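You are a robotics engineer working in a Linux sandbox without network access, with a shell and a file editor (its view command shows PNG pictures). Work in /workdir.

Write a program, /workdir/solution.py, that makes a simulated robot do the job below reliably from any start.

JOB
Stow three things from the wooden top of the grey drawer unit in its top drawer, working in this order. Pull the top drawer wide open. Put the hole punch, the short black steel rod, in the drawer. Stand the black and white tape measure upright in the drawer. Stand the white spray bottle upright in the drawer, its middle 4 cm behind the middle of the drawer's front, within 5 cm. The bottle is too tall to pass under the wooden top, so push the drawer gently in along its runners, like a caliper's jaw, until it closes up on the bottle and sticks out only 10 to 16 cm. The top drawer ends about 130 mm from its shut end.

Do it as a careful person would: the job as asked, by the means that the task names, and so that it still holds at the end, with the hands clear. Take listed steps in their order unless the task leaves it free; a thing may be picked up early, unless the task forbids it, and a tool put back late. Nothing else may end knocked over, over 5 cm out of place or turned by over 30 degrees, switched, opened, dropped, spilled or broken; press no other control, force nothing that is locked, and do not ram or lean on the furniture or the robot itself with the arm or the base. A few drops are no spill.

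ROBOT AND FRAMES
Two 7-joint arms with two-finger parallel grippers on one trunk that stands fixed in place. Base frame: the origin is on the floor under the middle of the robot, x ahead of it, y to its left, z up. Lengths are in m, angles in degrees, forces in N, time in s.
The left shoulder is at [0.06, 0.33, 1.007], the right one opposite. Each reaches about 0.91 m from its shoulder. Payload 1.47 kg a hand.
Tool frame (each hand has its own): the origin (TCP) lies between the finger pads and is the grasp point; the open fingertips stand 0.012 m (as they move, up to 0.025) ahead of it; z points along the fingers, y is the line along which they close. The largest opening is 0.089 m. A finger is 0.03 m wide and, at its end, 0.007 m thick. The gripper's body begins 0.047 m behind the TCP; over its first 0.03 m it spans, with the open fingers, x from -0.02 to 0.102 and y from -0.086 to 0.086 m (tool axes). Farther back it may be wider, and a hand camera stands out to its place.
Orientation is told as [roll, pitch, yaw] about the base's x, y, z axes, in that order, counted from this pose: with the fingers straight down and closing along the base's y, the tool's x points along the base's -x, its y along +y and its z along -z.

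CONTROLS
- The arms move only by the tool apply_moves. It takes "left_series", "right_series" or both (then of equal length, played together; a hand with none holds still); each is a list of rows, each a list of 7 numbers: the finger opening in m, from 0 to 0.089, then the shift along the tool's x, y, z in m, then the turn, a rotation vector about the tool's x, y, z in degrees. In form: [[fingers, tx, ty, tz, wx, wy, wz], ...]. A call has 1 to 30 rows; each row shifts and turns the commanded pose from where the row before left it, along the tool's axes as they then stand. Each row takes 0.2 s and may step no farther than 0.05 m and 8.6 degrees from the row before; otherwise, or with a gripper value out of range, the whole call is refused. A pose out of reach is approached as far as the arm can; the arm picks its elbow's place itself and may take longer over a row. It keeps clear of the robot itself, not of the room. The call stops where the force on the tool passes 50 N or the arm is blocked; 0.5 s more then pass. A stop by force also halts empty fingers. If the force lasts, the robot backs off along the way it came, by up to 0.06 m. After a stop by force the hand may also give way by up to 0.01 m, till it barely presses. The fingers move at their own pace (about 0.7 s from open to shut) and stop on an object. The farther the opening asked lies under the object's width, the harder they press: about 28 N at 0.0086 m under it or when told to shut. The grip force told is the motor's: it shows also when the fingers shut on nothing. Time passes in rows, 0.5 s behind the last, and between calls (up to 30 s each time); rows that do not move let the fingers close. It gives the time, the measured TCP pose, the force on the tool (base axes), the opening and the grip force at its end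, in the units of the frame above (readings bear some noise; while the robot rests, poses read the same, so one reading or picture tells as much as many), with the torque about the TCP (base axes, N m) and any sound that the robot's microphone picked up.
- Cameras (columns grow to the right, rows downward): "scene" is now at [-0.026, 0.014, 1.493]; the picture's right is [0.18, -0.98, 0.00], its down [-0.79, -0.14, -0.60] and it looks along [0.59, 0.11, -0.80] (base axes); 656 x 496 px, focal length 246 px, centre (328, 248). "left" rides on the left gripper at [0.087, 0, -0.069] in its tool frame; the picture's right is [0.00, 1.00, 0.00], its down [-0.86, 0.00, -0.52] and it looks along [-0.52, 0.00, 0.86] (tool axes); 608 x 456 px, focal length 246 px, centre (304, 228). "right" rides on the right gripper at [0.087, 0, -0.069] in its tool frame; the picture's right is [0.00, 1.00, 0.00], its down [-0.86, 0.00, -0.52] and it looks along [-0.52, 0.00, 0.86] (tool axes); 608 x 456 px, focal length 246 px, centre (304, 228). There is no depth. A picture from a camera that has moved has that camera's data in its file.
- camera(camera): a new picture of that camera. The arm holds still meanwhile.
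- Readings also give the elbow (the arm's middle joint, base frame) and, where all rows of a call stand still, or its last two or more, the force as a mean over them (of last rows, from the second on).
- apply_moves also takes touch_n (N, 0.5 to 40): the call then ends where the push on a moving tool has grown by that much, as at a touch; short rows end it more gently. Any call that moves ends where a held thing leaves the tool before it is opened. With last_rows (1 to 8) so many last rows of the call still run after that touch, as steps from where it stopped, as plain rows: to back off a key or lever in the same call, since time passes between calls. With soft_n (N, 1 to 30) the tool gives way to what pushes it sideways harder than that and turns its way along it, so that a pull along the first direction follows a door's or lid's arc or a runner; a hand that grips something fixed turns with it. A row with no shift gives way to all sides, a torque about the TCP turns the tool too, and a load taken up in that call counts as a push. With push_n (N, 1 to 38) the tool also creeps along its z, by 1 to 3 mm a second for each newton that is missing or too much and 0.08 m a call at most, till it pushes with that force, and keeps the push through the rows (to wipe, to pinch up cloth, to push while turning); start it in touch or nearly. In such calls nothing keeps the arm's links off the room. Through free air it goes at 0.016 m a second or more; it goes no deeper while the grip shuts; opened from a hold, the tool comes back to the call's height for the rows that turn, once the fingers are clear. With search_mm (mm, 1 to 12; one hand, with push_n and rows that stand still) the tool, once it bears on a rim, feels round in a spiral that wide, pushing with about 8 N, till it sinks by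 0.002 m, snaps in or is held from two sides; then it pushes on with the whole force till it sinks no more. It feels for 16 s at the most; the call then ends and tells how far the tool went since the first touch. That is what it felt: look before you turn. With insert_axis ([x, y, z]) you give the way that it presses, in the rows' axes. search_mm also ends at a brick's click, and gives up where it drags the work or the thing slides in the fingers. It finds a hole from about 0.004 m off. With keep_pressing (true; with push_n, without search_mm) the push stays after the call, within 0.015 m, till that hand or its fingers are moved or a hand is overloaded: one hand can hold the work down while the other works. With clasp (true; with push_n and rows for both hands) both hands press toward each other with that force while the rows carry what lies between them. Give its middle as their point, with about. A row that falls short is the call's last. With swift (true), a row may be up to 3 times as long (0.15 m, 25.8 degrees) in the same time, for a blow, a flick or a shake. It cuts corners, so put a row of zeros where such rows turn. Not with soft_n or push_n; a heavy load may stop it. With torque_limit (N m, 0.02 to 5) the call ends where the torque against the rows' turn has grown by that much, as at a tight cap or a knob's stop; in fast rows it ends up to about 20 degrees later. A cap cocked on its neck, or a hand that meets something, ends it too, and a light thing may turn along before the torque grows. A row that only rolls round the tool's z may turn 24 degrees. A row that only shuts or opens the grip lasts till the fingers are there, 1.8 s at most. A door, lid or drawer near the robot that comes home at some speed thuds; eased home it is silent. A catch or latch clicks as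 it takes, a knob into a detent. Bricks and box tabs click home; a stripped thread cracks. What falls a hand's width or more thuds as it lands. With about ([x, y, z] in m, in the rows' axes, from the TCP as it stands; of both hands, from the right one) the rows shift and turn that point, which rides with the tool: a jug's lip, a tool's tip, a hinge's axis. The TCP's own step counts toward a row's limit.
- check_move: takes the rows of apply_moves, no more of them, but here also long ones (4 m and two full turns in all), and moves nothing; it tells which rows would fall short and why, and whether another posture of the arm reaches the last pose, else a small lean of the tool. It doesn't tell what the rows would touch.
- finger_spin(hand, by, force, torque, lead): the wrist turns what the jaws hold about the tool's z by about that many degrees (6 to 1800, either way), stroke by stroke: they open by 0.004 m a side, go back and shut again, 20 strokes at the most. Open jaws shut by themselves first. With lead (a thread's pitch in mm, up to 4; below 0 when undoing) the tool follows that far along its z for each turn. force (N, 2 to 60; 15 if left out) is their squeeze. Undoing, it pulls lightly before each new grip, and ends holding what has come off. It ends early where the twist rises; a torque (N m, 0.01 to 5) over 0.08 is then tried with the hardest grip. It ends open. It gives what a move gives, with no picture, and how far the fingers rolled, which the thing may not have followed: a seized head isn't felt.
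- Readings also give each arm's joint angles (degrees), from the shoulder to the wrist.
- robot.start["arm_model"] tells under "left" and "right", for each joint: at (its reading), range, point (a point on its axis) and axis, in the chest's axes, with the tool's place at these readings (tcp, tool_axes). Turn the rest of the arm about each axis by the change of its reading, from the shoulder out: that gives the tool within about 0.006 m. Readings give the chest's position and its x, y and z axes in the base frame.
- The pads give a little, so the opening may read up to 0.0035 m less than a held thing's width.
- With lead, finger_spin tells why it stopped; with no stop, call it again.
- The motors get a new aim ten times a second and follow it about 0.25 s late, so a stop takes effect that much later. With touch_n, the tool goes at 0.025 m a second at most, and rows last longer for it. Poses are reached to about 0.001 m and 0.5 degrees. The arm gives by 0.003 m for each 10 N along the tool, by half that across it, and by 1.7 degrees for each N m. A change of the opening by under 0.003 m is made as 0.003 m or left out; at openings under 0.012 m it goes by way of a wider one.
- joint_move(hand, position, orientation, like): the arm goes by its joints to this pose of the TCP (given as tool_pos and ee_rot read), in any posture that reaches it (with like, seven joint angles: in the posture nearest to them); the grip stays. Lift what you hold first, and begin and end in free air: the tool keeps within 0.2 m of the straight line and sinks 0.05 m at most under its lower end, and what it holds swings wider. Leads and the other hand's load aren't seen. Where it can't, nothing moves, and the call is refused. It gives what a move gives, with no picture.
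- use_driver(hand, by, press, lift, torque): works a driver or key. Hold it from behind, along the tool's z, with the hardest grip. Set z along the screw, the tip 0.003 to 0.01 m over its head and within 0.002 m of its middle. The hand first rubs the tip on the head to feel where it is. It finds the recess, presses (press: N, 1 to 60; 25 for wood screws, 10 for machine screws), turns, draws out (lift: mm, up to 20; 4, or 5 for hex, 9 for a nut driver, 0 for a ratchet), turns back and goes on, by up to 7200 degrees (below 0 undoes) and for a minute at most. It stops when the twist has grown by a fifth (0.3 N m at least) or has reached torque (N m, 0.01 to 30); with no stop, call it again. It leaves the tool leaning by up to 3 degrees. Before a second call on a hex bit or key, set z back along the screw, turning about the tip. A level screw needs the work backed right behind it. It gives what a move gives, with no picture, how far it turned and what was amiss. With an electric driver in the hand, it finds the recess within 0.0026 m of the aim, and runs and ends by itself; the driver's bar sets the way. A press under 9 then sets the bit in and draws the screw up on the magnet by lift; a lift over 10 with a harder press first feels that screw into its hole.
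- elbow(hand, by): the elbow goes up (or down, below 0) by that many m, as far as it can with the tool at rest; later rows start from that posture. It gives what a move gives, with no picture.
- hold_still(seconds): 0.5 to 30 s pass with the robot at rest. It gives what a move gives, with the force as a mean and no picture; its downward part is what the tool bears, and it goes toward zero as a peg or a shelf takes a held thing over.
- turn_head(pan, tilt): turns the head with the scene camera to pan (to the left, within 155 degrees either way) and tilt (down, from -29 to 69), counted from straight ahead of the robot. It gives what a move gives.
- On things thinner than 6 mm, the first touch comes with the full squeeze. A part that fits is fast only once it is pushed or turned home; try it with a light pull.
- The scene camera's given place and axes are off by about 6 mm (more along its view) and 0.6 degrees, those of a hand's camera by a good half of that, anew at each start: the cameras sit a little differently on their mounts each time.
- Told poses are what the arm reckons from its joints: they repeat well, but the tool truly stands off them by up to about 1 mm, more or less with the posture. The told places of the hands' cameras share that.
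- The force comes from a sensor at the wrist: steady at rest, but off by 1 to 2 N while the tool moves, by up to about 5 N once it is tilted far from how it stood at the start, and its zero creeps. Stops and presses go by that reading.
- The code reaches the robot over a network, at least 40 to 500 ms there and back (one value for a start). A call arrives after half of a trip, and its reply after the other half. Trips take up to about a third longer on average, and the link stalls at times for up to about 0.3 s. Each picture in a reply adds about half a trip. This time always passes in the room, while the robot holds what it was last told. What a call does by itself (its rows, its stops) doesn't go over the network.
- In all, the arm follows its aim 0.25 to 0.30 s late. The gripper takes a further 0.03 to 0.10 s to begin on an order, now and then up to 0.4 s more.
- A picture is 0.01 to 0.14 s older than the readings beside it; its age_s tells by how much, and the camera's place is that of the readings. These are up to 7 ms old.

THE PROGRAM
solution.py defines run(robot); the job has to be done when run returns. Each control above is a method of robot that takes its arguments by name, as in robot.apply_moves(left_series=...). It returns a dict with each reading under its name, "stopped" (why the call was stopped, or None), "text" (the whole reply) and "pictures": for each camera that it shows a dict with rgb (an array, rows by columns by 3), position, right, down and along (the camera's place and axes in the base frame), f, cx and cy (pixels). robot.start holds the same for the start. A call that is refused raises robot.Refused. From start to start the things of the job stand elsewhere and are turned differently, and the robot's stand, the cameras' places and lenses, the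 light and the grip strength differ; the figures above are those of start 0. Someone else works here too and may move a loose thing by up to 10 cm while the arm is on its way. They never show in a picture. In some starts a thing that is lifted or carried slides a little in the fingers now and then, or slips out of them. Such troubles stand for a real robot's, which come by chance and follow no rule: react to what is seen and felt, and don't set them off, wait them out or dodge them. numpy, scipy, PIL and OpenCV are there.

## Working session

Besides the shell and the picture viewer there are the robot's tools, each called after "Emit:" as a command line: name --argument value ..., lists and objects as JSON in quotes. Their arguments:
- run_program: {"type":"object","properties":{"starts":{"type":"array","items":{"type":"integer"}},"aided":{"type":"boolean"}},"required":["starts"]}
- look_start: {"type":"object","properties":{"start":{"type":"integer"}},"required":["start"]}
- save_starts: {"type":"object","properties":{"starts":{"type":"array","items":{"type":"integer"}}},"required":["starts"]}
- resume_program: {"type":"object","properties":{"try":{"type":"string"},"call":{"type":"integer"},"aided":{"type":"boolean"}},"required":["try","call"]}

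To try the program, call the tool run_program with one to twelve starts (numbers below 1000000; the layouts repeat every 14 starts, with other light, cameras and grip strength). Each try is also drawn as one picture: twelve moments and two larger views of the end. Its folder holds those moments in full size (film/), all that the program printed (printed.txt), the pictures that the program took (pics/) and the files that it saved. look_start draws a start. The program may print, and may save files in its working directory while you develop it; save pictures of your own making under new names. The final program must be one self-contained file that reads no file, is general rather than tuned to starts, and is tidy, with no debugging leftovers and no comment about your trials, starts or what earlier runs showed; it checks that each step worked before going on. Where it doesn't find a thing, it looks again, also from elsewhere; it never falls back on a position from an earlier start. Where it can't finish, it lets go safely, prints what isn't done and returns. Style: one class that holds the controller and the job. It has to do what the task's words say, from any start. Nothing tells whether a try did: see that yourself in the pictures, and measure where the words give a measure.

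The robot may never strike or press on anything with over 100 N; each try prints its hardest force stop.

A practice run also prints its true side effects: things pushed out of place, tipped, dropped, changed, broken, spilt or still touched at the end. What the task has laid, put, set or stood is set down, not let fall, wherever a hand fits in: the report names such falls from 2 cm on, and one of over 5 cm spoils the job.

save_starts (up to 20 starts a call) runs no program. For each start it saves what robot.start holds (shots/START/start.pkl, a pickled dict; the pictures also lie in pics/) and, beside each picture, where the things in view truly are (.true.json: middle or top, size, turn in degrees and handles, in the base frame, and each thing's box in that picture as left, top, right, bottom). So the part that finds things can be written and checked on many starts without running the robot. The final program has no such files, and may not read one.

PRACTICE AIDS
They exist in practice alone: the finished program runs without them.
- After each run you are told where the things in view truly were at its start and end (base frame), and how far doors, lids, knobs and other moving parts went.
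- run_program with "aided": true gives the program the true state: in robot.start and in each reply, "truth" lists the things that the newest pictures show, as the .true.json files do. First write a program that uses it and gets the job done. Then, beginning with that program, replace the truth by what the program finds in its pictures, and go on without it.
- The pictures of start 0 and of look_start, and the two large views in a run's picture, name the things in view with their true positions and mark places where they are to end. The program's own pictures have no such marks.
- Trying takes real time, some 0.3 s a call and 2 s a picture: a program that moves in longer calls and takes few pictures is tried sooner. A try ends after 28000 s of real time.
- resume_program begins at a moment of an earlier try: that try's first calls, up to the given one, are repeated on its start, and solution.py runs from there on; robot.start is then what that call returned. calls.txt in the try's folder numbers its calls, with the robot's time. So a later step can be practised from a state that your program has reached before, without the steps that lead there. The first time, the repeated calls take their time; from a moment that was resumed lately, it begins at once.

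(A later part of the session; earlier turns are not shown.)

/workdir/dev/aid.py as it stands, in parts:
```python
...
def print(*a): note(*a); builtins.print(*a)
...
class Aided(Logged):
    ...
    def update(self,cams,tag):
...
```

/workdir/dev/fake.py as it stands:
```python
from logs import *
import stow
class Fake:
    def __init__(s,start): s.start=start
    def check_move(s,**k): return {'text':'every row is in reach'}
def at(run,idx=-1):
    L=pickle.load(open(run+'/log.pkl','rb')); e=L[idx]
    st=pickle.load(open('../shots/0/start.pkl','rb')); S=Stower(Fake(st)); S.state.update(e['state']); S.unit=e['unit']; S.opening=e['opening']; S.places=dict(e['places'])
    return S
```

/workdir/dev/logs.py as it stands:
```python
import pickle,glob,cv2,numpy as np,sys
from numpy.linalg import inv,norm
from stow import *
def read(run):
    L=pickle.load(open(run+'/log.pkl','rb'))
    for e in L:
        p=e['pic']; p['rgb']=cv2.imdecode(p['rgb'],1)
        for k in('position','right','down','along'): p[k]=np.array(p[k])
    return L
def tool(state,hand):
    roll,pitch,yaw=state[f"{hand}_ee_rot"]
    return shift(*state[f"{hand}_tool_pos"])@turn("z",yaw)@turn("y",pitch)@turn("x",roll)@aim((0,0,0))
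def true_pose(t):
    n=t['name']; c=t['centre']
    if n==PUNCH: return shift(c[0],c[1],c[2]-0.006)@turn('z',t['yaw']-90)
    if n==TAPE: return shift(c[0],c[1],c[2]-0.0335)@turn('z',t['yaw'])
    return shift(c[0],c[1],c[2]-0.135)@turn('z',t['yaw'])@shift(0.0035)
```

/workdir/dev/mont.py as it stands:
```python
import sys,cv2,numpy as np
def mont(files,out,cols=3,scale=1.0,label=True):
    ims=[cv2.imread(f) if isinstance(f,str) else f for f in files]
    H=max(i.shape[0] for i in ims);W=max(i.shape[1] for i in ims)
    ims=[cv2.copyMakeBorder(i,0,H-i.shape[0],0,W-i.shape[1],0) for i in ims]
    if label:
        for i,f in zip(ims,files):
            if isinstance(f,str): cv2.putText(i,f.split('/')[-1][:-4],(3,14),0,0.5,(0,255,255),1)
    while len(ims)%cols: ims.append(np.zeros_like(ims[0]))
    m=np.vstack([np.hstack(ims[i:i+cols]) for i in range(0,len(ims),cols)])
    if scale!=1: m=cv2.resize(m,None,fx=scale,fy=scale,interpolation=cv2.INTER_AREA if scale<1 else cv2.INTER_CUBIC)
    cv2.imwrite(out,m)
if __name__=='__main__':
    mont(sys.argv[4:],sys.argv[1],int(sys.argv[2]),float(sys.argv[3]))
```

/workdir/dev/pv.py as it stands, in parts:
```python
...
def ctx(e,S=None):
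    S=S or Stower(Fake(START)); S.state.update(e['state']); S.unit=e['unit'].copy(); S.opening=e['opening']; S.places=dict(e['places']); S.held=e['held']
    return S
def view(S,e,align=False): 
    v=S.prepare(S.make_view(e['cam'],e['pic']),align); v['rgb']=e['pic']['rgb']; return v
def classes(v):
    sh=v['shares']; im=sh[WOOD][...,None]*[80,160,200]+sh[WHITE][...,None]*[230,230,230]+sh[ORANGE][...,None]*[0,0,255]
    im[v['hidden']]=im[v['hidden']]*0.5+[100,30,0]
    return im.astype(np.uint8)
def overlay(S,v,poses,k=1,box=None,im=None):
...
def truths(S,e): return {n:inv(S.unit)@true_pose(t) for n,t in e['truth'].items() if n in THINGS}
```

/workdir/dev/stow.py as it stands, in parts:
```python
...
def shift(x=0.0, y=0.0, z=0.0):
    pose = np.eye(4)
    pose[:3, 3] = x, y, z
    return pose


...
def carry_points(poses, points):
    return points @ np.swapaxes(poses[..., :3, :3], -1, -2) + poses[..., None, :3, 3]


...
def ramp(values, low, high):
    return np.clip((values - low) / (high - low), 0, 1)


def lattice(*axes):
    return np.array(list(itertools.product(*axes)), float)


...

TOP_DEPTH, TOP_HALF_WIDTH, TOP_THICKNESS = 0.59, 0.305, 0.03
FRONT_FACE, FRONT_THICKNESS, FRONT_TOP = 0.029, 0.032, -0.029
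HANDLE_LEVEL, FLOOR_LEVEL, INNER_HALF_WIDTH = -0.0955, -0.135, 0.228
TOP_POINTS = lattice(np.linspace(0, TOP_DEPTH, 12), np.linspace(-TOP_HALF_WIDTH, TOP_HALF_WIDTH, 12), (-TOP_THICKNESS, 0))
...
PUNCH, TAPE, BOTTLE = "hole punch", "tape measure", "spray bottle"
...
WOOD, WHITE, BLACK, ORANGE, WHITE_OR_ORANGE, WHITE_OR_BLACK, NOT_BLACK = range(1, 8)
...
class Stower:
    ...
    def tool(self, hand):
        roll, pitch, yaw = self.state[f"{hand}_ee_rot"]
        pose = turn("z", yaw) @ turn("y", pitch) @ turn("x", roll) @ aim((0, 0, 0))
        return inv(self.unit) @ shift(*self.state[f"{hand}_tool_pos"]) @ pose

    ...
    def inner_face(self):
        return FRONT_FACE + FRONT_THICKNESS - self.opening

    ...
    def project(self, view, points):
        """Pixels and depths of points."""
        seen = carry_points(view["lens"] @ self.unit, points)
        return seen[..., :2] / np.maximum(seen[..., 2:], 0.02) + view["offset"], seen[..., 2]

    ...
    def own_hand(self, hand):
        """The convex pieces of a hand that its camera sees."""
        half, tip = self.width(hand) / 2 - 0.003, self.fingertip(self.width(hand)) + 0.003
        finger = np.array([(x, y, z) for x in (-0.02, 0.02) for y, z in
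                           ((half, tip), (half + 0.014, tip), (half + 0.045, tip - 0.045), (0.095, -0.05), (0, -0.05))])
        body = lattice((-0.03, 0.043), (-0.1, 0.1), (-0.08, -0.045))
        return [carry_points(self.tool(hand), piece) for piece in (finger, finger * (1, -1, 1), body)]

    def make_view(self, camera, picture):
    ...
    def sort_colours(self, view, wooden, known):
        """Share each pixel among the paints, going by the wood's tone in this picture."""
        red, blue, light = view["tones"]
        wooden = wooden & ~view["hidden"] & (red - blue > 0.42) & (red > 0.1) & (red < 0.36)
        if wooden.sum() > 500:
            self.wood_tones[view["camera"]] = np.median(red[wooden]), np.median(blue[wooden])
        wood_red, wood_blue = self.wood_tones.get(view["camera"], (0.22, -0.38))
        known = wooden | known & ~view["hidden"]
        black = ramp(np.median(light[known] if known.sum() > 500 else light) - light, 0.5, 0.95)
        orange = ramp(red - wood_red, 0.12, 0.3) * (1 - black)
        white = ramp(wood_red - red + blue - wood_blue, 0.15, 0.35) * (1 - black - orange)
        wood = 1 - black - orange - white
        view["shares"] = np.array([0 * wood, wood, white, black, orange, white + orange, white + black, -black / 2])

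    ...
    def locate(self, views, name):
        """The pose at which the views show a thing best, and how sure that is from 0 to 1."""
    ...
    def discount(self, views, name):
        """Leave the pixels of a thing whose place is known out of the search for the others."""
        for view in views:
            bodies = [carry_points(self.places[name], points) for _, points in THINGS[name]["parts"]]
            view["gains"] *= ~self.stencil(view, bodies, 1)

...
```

```bash
cd /workdir/dev; cp stow.py stow_v2.py; python3 - <<'E'
s=open('stow.py').read()
def rep(a,b,n=1):
    global s
    assert s.count(a)>=1,a
    s=s.replace(a,b)
rep("TOP_DEPTH, TOP_HALF_WIDTH, TOP_THICKNESS = 0.59, 0.305, 0.03","TOP_DEPTH, TOP_HALF_WIDTH, TOP_THICKNESS = 0.606, 0.309, 0.021")
rep("FRONT_FACE, FRONT_THICKNESS, FRONT_TOP = 0.029, 0.032, -0.029","FRONT_FACE, FRONT_THICKNESS, FRONT_TOP = 0.025, 0.032, -0.029")
rep('''        finger = np.array([(x, y, z) for x in (-0.02, 0.02) for y, z in
                           ((half, tip), (half + 0.014, tip), (half + 0.045, tip - 0.045), (0.095, -0.05), (0, -0.05))])
        body = lattice((-0.03, 0.043), (-0.1, 0.1), (-0.08, -0.045))
        return [carry_points(self.tool(hand), piece) for piece in (finger, finger * (1, -1, 1), body)]
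''','''        pad = [(half, tip), (half + 0.014, tip), (half + 0.027, tip - 0.04), (half, tip - 0.04)]
        links = [(half, tip - 0.035), (half + 0.034, tip - 0.035), (half + 0.045, -0.055), (0.004, -0.055)]
        pieces = [np.array([(x, side * y, z) for x in (-0.02, 0.02) for y, z in piece])
                  for piece in (pad, links) for side in (-1, 1)]
        pieces.append(lattice((-0.03, 0.036), (-0.1, 0.1), (-0.08, -0.047)))
        return [carry_points(self.tool(hand), piece) for piece in pieces]
''')
rep('''        black = ramp(np.median(light[known] if known.sum() > 500 else light) - light, 0.5, 0.95)
        orange = ramp(red - wood_red, 0.12, 0.3) * (1 - black)
        white = ramp(wood_red - red + blue - wood_blue, 0.15, 0.35) * (1 - black - orange)
''','''        dark = np.median(light[known] if known.sum() > 500 else light) - light
        grey = ramp(wood_red - red + blue - wood_blue, 0.15, 0.35)
        black = np.maximum(grey * ramp(dark, 0.3, 0.7), ramp(dark, 0.6, 1.0))
        orange = ramp(red - wood_red, 0.12, 0.3) * (1 - black)
        white = grey * (1 - black - orange)
''')
open('stow.py','w').write(s)
s=open('logs.py').read()
s=s.replace("    for e in L:\n","    old=int(run.split('/')[-1][:3])<=10\n    for e in L:\n        if old:\n            e['unit']=e['unit']@shift(0.004); e['places']={n:shift(-0.004)@P for n,P in e['places'].items()}\n")
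open('logs.py','w').write(s)
E
cat > t1.py <<'E'
from pv import *
import time
def sur(S,views):
    out={}
    S.places={}
    for n in (BOTTLE,TAPE,PUNCH):
        P,q,a=S.locate(views,n); out[n]=(P,q,a)
        if P is not None and q>0.3: S.places[n]=P; S.discount(views,n)
    return out
def err(n,P,T):
    d=(P[:3,3]-T[:3,3])*1000; y=np.degrees(np.arctan2(P[1,0],P[0,0])-np.arctan2(T[1,0],T[0,0])); m=360 if n==BOTTLE else 180
    return d,(y+m/2)%m-m/2
if __name__=='__main__':
  for run in sorted(sum((glob.glob('../runs/'+a) for a in sys.argv[1:]),[])):
    L=read(run); S=None; sv=[e for e in L if e['tag']=='SURVEY']; last=None
    for k in range(0,len(sv),3):
        es=sv[k:k+3]; T={}; views=[]; t=time.time()
        for e in es: S=ctx(e,S); T.update(truths(S,e)); views.append(view(S,e,True))
        key=str([np.round(P,2) for P in T.values()])
        if key==last: continue
        last=key
        o=sur(S,views); line='%s %2d o%.2f'%(run[8:],es[0]['n'],S.opening)
        for n,(P,q,a) in o.items():
            if P is None: line+=' | %s none %s'%(n[:5],'MISS' if n in T else '')+' '*20; continue
            if n in T:
                d,y=err(n,P,T[n]); bad=norm(d)>12 or abs(y)>12
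                line+=' | %s%s %4.0f%4.0f %4.0f° q%.2f a%5.1f%s'%(n[:3],'d' if T[n][2,3]<-0.05 else 't',d[0],d[1],y,q,a*1e4,' BAD' if bad else '    ')
            else: line+=' | %s   unseen      q%.2f a%5.1f    '%(n[:3],q,a*1e4)
        print(line,'%.1fs'%(time.time()-t),np.round([v['offset'] for v in views],1).tolist(),flush=True)
E
python3 t1.py '010_*' 2>&1 | cut -c1-220
```

```text
010_start10  0 o0.00 | sprt   10  -2   -6° q0.37 a149.6     | tapt -191  95  -10° q0.64 a 46.6 BAD | holt  -34 -55   24° q0.18 a  6.2 BAD 2.0s [[-3.5, 0.5], [0.5, -2.0], [-2.5, 0.5]]
010_start10  3 o0.40 | sprt    8  -2   -4° q0.35 a141.5     | tapt    6   1    0° q0.62 a 80.6     | holt -407-247   55° q0.12 a 11.8 BAD 2.2s [[-2.5, 0.5], [0.5, -2.5], [-2.5, 0.5]]
010_start10 11 o0.40 | sprt    9  -2   -8° q0.36 a145.0     | tapt    9   2   -2° q0.67 a 81.7     | hold -204-386   42° q0.12 a 11.2 BAD 2.0s [[-3.0, 0.5], [0.5, -2.0], [-2.5, 0.5]]
010_start11  0 o0.00 | sprt    3  -1   -3° q0.64 a267.7     | tapt   10  -2   -6° q0.63 a 72.8     | holt  -31  31   -3° q0.28 a 10.5 BAD 1.6s [[-1.0, 0.5], [1.0, -2.0], [4.5, -0.5]]
010_start11  3 o0.35 | sprt    2  -1   -3° q0.62 a263.0     | tapt -572-472   50° q0.24 a 57.4 BAD | holt  244 198   63° q0.21 a  5.8 BAD 1.4s [[-0.5, 1.0], [0.5, -2.0], [4.5, -1.0]]
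010_start11 11 o0.35 | sprt    1  -1   -3° q0.63 a264.2     | tapt -572-472   50° q0.23 a 56.3 BAD | hold  472  48   48° q0.20 a  6.8 BAD 1.5s [[-0.5, 1.0], [0.5, -2.0], [4.5, -1.0]]
010_start12  0 o0.00 | sprt    6  -2   -2° q0.81 a419.1     | tapt    6  -1   -3° q0.66 a 79.3     | holt  -46  21   28° q0.15 a  5.6 BAD 1.9s [[-1.5, -1.5], [0.5, -1.5], [-5.0, 3.5]]
010_start12  3 o0.35 | sprt    5  -2   -2° q0.80 a412.1     | tapt -224-241   66° q0.27 a 65.2 BAD | holt  -71 -32   84° q0.12 a  4.3 BAD 1.9s [[-1.0, -1.5], [0.0, -1.5], [-5.0, 3.5]]
010_start12 11 o0.35 | sprt    5  -2   -2° q0.81 a414.2     | tapt -273-254  -54° q0.29 a 66.0 BAD | hold    5   1    1° q0.27 a  9.4     1.9s [[-1.0, -1.5], [0.0, -1.5], [-5.0, 3.5]]
010_start12 19 o0.35 | sprt    7  -3   -8° q0.80 a411.9     | tapd    4   2    2° q0.55 a 78.4     | hold    4   7    2° q0.28 a  9.8     1.9s [[-1.5, -1.5], [0.0, -1.5], [-5.0, 3.5]]
010_start12 28 o0.35 | sprd    5  -2   -2° q0.54 a 37.9     | tapd    4   1    3° q0.60 a 77.1     | hold    3   2    1° q0.33 a 11.7     1.5s [[-1.0, -1.5], [0.0, -1.5], [-5.0, 3.0]]
010_start12 31 o0.13 | sprd    5  -1    3° q0.74 a179.8     | tapd  -27 -45   24° q0.91 a 68.0 BAD | hold  -85  21  -53° q0.28 a  7.5 BAD 1.7s [[-1.5, -1.5], [0.5, -2.0], [-5.0, 3.0]]
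010_start13  0 o0.00 | sprt    3  -2    5° q0.51 a208.4     | tapt    3  -2   -2° q0.57 a 80.0     | holt  -50  13   32° q0.09 a  4.0 BAD 1.6s [[1.0, -2.0], [0.5, 0.5], [-3.5, -3.0]]
010_start13  3 o0.40 | sprt    4  -1    5° q0.50 a201.8     | tapt    3   0    2° q0.56 a 80.2     | holt  -24-171    0° q0.32 a 17.5 BAD 1.8s [[0.5, -2.0], [0.0, 0.5], [-3.5, -3.0]]
010_start13 11 o0.40 | sprt    5  -2    2° q0.51 a206.9     | tapt    8  30   -2° q0.52 a 73.9 BAD | hold  153-346  -48° q0.14 a 12.5 BAD 1.7s [[0.5, -2.0], [0.5, 0.5], [-3.5, -3.0]]
010_start13 19 o0.40 | sprt    5  -2    2° q0.52 a207.6     | tapd   -1   0    2° q0.45 a 54.2     | hold   -1   2   -0° q0.19 a  5.6     1.5s [[0.5, -2.0], [0.5, 0.5], [-3.5, -3.0]]
010_start13 28 o0.40 | sprd    2  -3    0° q0.42 a 32.7     | tapd   -2  -1    4° q0.49 a 60.5     | hold  150-355  -54° q0.14 a 15.7 BAD 1.4s [[1.0, -1.5], [0.5, 0.5], [-3.5, -3.0]]
010_start13 31 o0.13 | sprd    2  -3    4° q0.75 a177.6     | tapd  -54 -97   69° q0.97 a 76.3 BAD | hold -113-310    7° q0.23 a 10.2 BAD 1.6s [[1.0, -1.5], [1.0, 0.0], [-3.5, -3.0]]
010_start2  0 o0.00 | sprt    9  -2  -14° q0.35 a142.6 BAD | tapt    7  -5  -11° q0.43 a 48.1     | holt  -47  15   33° q0.10 a  3.3 BAD 1.6s [[0.0, -2.5], [-1.0, 1.0], [1.0, 2.0]]
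010_start2  3 o0.40 | sprt    7  -1   -9° q0.35 a142.0     | tapt   -0   0   -5° q0.41 a 41.4 BAD | holt  -39-223  -45° q0.06 a  9.5 BAD 1.5s [[0.5, -2.5], [-1.5, 1.0], [1.5, 2.0]]
010_start2 10 o0.40 | sprt    7  -1   -9° q0.35 a142.2     | tapt -554-162    4° q0.19 a 59.0 BAD | hold  352-195   70° q0.18 a  5.3 BAD 1.5s [[0.5, -2.5], [-2.0, 1.0], [1.5, 2.0]]
010_start2 17 o0.40 | sprt    9  -2  -12° q0.36 a143.9 BAD | tapt -552-162   10° q0.20 a 57.3 BAD | hold  350-174  -76° q0.19 a  5.6 BAD 1.5s [[0.0, -2.5], [-2.0, 1.5], [1.5, 2.0]]
010_start2 24 o0.40 | sprt   10  -2  -12° q0.35 a142.4 BAD | tapt -552-162    4° q0.19 a 58.6 BAD | hold    7   2    2° q0.28 a 10.5     1.6s [[0.0, -3.0], [-1.5, 1.0], [1.5, 2.0]]
010_start2 31 o0.40 | sprt    9  -2  -12° q0.35 a141.1 BAD | tapt -552-162    4° q0.22 a 62.2 BAD | hold   10   0    1° q0.20 a  8.6     1.5s [[0.0, -2.5], [-1.5, 1.0], [1.5, 2.0]]
010_start2 39 o0.40 | sprt    9  -2  -12° q0.34 a137.3 BAD | tapt -550-162    4° q0.22 a 61.9 BAD | hold  354  58  -35° q0.18 a  5.5 BAD 1.6s [[0.5, -3.0], [-1.5, 1.0], [1.5, 2.0]]
010_start2 47 o0.40 | sprt   10  -1  -14° q0.35 a139.9 BAD | tapd   28  16    5° q0.27 a 25.7 BAD | hold    6   1   -3° q0.27 a 10.4     1.4s [[-0.5, -2.5], [-2.0, 1.0], [1.5, 2.0]]
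010_start2 55 o0.40 | sprd   -1  -5   -1° q0.58 a 92.9     | tapd   -4   0    0° q0.49 a 47.2     | hold    6   1    0° q0.22 a  6.5     1.6s [[1.5, -2.0], [-1.5, 1.0], [1.5, 2.0]]
010_start2 62 o0.40 | sprd   -2  -2    1° q0.56 a 87.8     | tapd   -4   0    0° q0.51 a 49.2     | hold    6   1   -3° q0.22 a  6.2     1.5s [[1.5, -2.0], [-2.0, 1.5], [1.5, 2.0]]
010_start2 70 o0.40 | sprd   -7  -9   -1° q0.24 a 30.4     | tapd   33   3   89° q0.25 a 26.6 BAD | hold    7   1   -2° q0.23 a  9.1     1.3s [[0.0, -2.0], [-1.5, 1.0], [1.5, 2.0]]
010_start2 73 o0.13 | sprd   -1  -5   -1° q0.66 a151.5     | tapd -140 -89  -21° q0.92 a 73.0 BAD | hold -115 146  -66° q0.33 a  5.5 BAD 1.5s [[1.5, -2.0], [-1.5, 1.0], [1.0, 2.0]]
010_start3  0 o0.00 | sprt   10  -2  -11° q0.40 a169.0     | tapt -309-106  -73° q0.52 a 42.6 BAD | holt  -31 -63   -0° q0.41 a 14.1 BAD 1.8s [[-1.0, -0.5], [0.5, -1.0], [3.5, 4.0]]
010_start3  3 o0.35 | sprt    8  -2  -12° q0.39 a163.5 BAD | tapt -599 312   10° q0.19 a 28.1 BAD | holt  -46-231  -18° q0.10 a 12.2 BAD 1.7s [[-0.5, 0.0], [-0.5, -0.5], [3.5, 3.5]]
010_start3 11 o0.35 | sprt    8  -2  -12° q0.39 a163.8 BAD | tapt    4   3    5° q0.42 a 42.1 BAD | hold  154-101  -15° q0.09 a 12.0 BAD 1.6s [[-0.5, 0.0], [-0.5, -1.0], [3.5, 3.5]]
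010_start3 19 o0.35 | sprt    8  -2  -11° q0.40 a167.1     | tapd    3   4    4° q0.51 a 58.6     | hold  152-105  -15° q0.08 a 11.6 BAD 1.8s [[-0.5, 0.0], [0.0, -0.5], [3.5, 3.5]]
010_start3 28 o0.35 | sprd    0  -9    0° q0.20 a 24.7     | tapd   34  13   87° q0.35 a 35.9 BAD | hold  152-105  -26° q0.08 a 12.4 BAD 1.3s [[0.5, 0.0], [0.0, -0.5], [3.5, 3.5]]
010_start3 31 o0.13 | sprd    3   2    0° q0.68 a156.8     | tapd  -99 -92  -40° q0.88 a 67.8 BAD | hold  -52 -47    3° q0.31 a 12.7 BAD 1.5s [[0.0, 0.0], [-0.5, -0.5], [3.5, 3.5]]
010_start8  0 o0.00 | sprt    6  -2   -2° q0.72 a364.2     | tapt -117  60  -17° q0.65 a 51.4 BAD | holt  -38  91   32° q0.19 a  8.6 BAD 1.5s [[-1.5, -0.5], [1.5, -4.0], [0.5, -0.5]]
010_start8  3 o0.40 | sprt    4  -1   -1° q0.72 a366.4     | tapt -460 414   73° q0.27 a 42.1 BAD | holt -392-252  -78° q0.26 a 16.6 BAD 1.8s [[-1.0, 0.0], [0.5, -3.0], [0.5, -1.5]]
010_start8 11 o0.40 | sprt    3  -1    0° q0.73 a364.6     | tapt -460 412   73° q0.26 a 42.1 BAD | hold -198-128   58° q0.26 a 17.0 BAD 2.0s [[-1.0, 0.0], [0.5, -3.0], [0.5, -1.5]]
010_start8 19 o0.40 | sprt    4  -1   -1° q0.73 a369.9     | tapd -213-417   -3° q0.49 a 43.9 BAD | hold   36 272  -72° q0.02 a  4.1 BAD 1.7s [[-1.0, 0.0], [1.0, -3.0], [0.5, -1.5]]
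010_start8 28 o0.40 | sprd    1   2   -2° q0.47 a 34.7     | tapd    3   8    2° q0.28 a 30.5     | hold   18 272   41° q0.02 a  4.6 BAD 1.3s [[-1.0, 0.0], [0.5, -3.0], [0.5, -1.5]]
010_start8 31 o0.13 | sprd    2   1    4° q0.71 a170.0     | tapd -166 -71  -65° q0.92 a 72.3 BAD | hold -247 160  -43° q0.15 a  4.8 BAD 1.5s [[-1.5, 0.0], [0.5, -3.0], [0.5, -1.5]]
010_start9  0 o0.00 | sprt   -3   2 -180° q0.65 a184.4 BAD | tapt -125 230  -63° q0.71 a 49.3 BAD | holt   49-162   33° q0.14 a  4.0 BAD 1.5s [[-0.5, 0.5], [0.5, -2.0], [1.0, 2.5]]
010_start9  3 o0.40 | sprt    0   2   -6° q0.66 a194.8     | tapt -441 -96   51° q0.18 a 55.9 BAD | holt   44-157   36° q0.12 a  4.3 BAD 1.5s [[-0.5, 1.0], [0.5, -1.5], [0.5, 2.0]]
010_start9 11 o0.40 | sprt    1   4   -3° q0.66 a192.0     | tapt -444 -96   48° q0.18 a 54.7 BAD | hold  237 -18   50° q0.13 a  3.9 BAD 1.3s [[-0.5, 1.0], [0.0, -1.5], [0.5, 2.0]]
010_start9 19 o0.40 | sprt   -2   4    0° q0.65 a189.8     | tapd -224-412   -6° q0.25 a 57.9 BAD | hold  -19 269    0° q-0.02 a  3.3 BAD 1.3s [[0.0, 1.0], [0.0, -1.5], [0.5, 2.0]]
010_start9 28 o0.40 | sprd   -2  -5   -2° q0.36 a 33.6     | tapd   29  12    4° q0.24 a 25.7 BAD | hold    8  18    1° q0.15 a  5.3 BAD 1.4s [[0.0, 1.0], [0.0, -1.5], [-1.0, 2.0]]
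010_start9 31 o0.13 | sprd    1  -2   -5° q0.75 a176.9     | tapd -145 -91  -36° q0.98 a 74.9 BAD | hold -242 165   13° q0.18 a  6.9 BAD 1.8s [[-0.5, 1.0], [0.0, -1.5], [-1.0, 2.0]]
```

```bash
cd /workdir/dev; cat > v3.py <<'E'
from t1 import *
run,k=sys.argv[1],int(sys.argv[2])
L=read('../runs/'+run); S=None; views=[]; T={}
for e in L[k:k+3]: S=ctx(e,S); T.update(truths(S,e)); views.append(view(S,e,True))
o=sur(S,views); ims=[[],[],[]]
for v in views:
    pts=np.vstack([TOP_POINTS[TOP_POINTS[:,0]<0.45],[[S.inner_face(),y,-0.1] for y in(-.2,.2)]]); px=S.project(v,pts)[0]; c=((px.min(0)+px.max(0))/2).astype(int); b=(max(c[0]-160,0),max(c[1]-120,0)); b=(*b,b[0]+320,b[1]+240)
    ims[0].append(overlay(S,v,{n:P for n,(P,q,a) in o.items() if P is not None},2,b))
    ims[1].append(overlay(S,v,{},2,b,classes(v)))
    g=v['gains'][BLACK]; im=np.dstack([0*g,np.maximum(g,0),np.maximum(-g,0)*0.3]); im[...,0]=np.maximum(v['gains'][WHITE],0)
    ims[2].append(overlay(S,v,{},2,b,np.uint8(np.clip(im,0,1)*255)))
mont(sum(ims,[]),'/tmp/a.png',3,1,False)
E
python3 v3.py 010_start3 3
```

```text
(no output)
```

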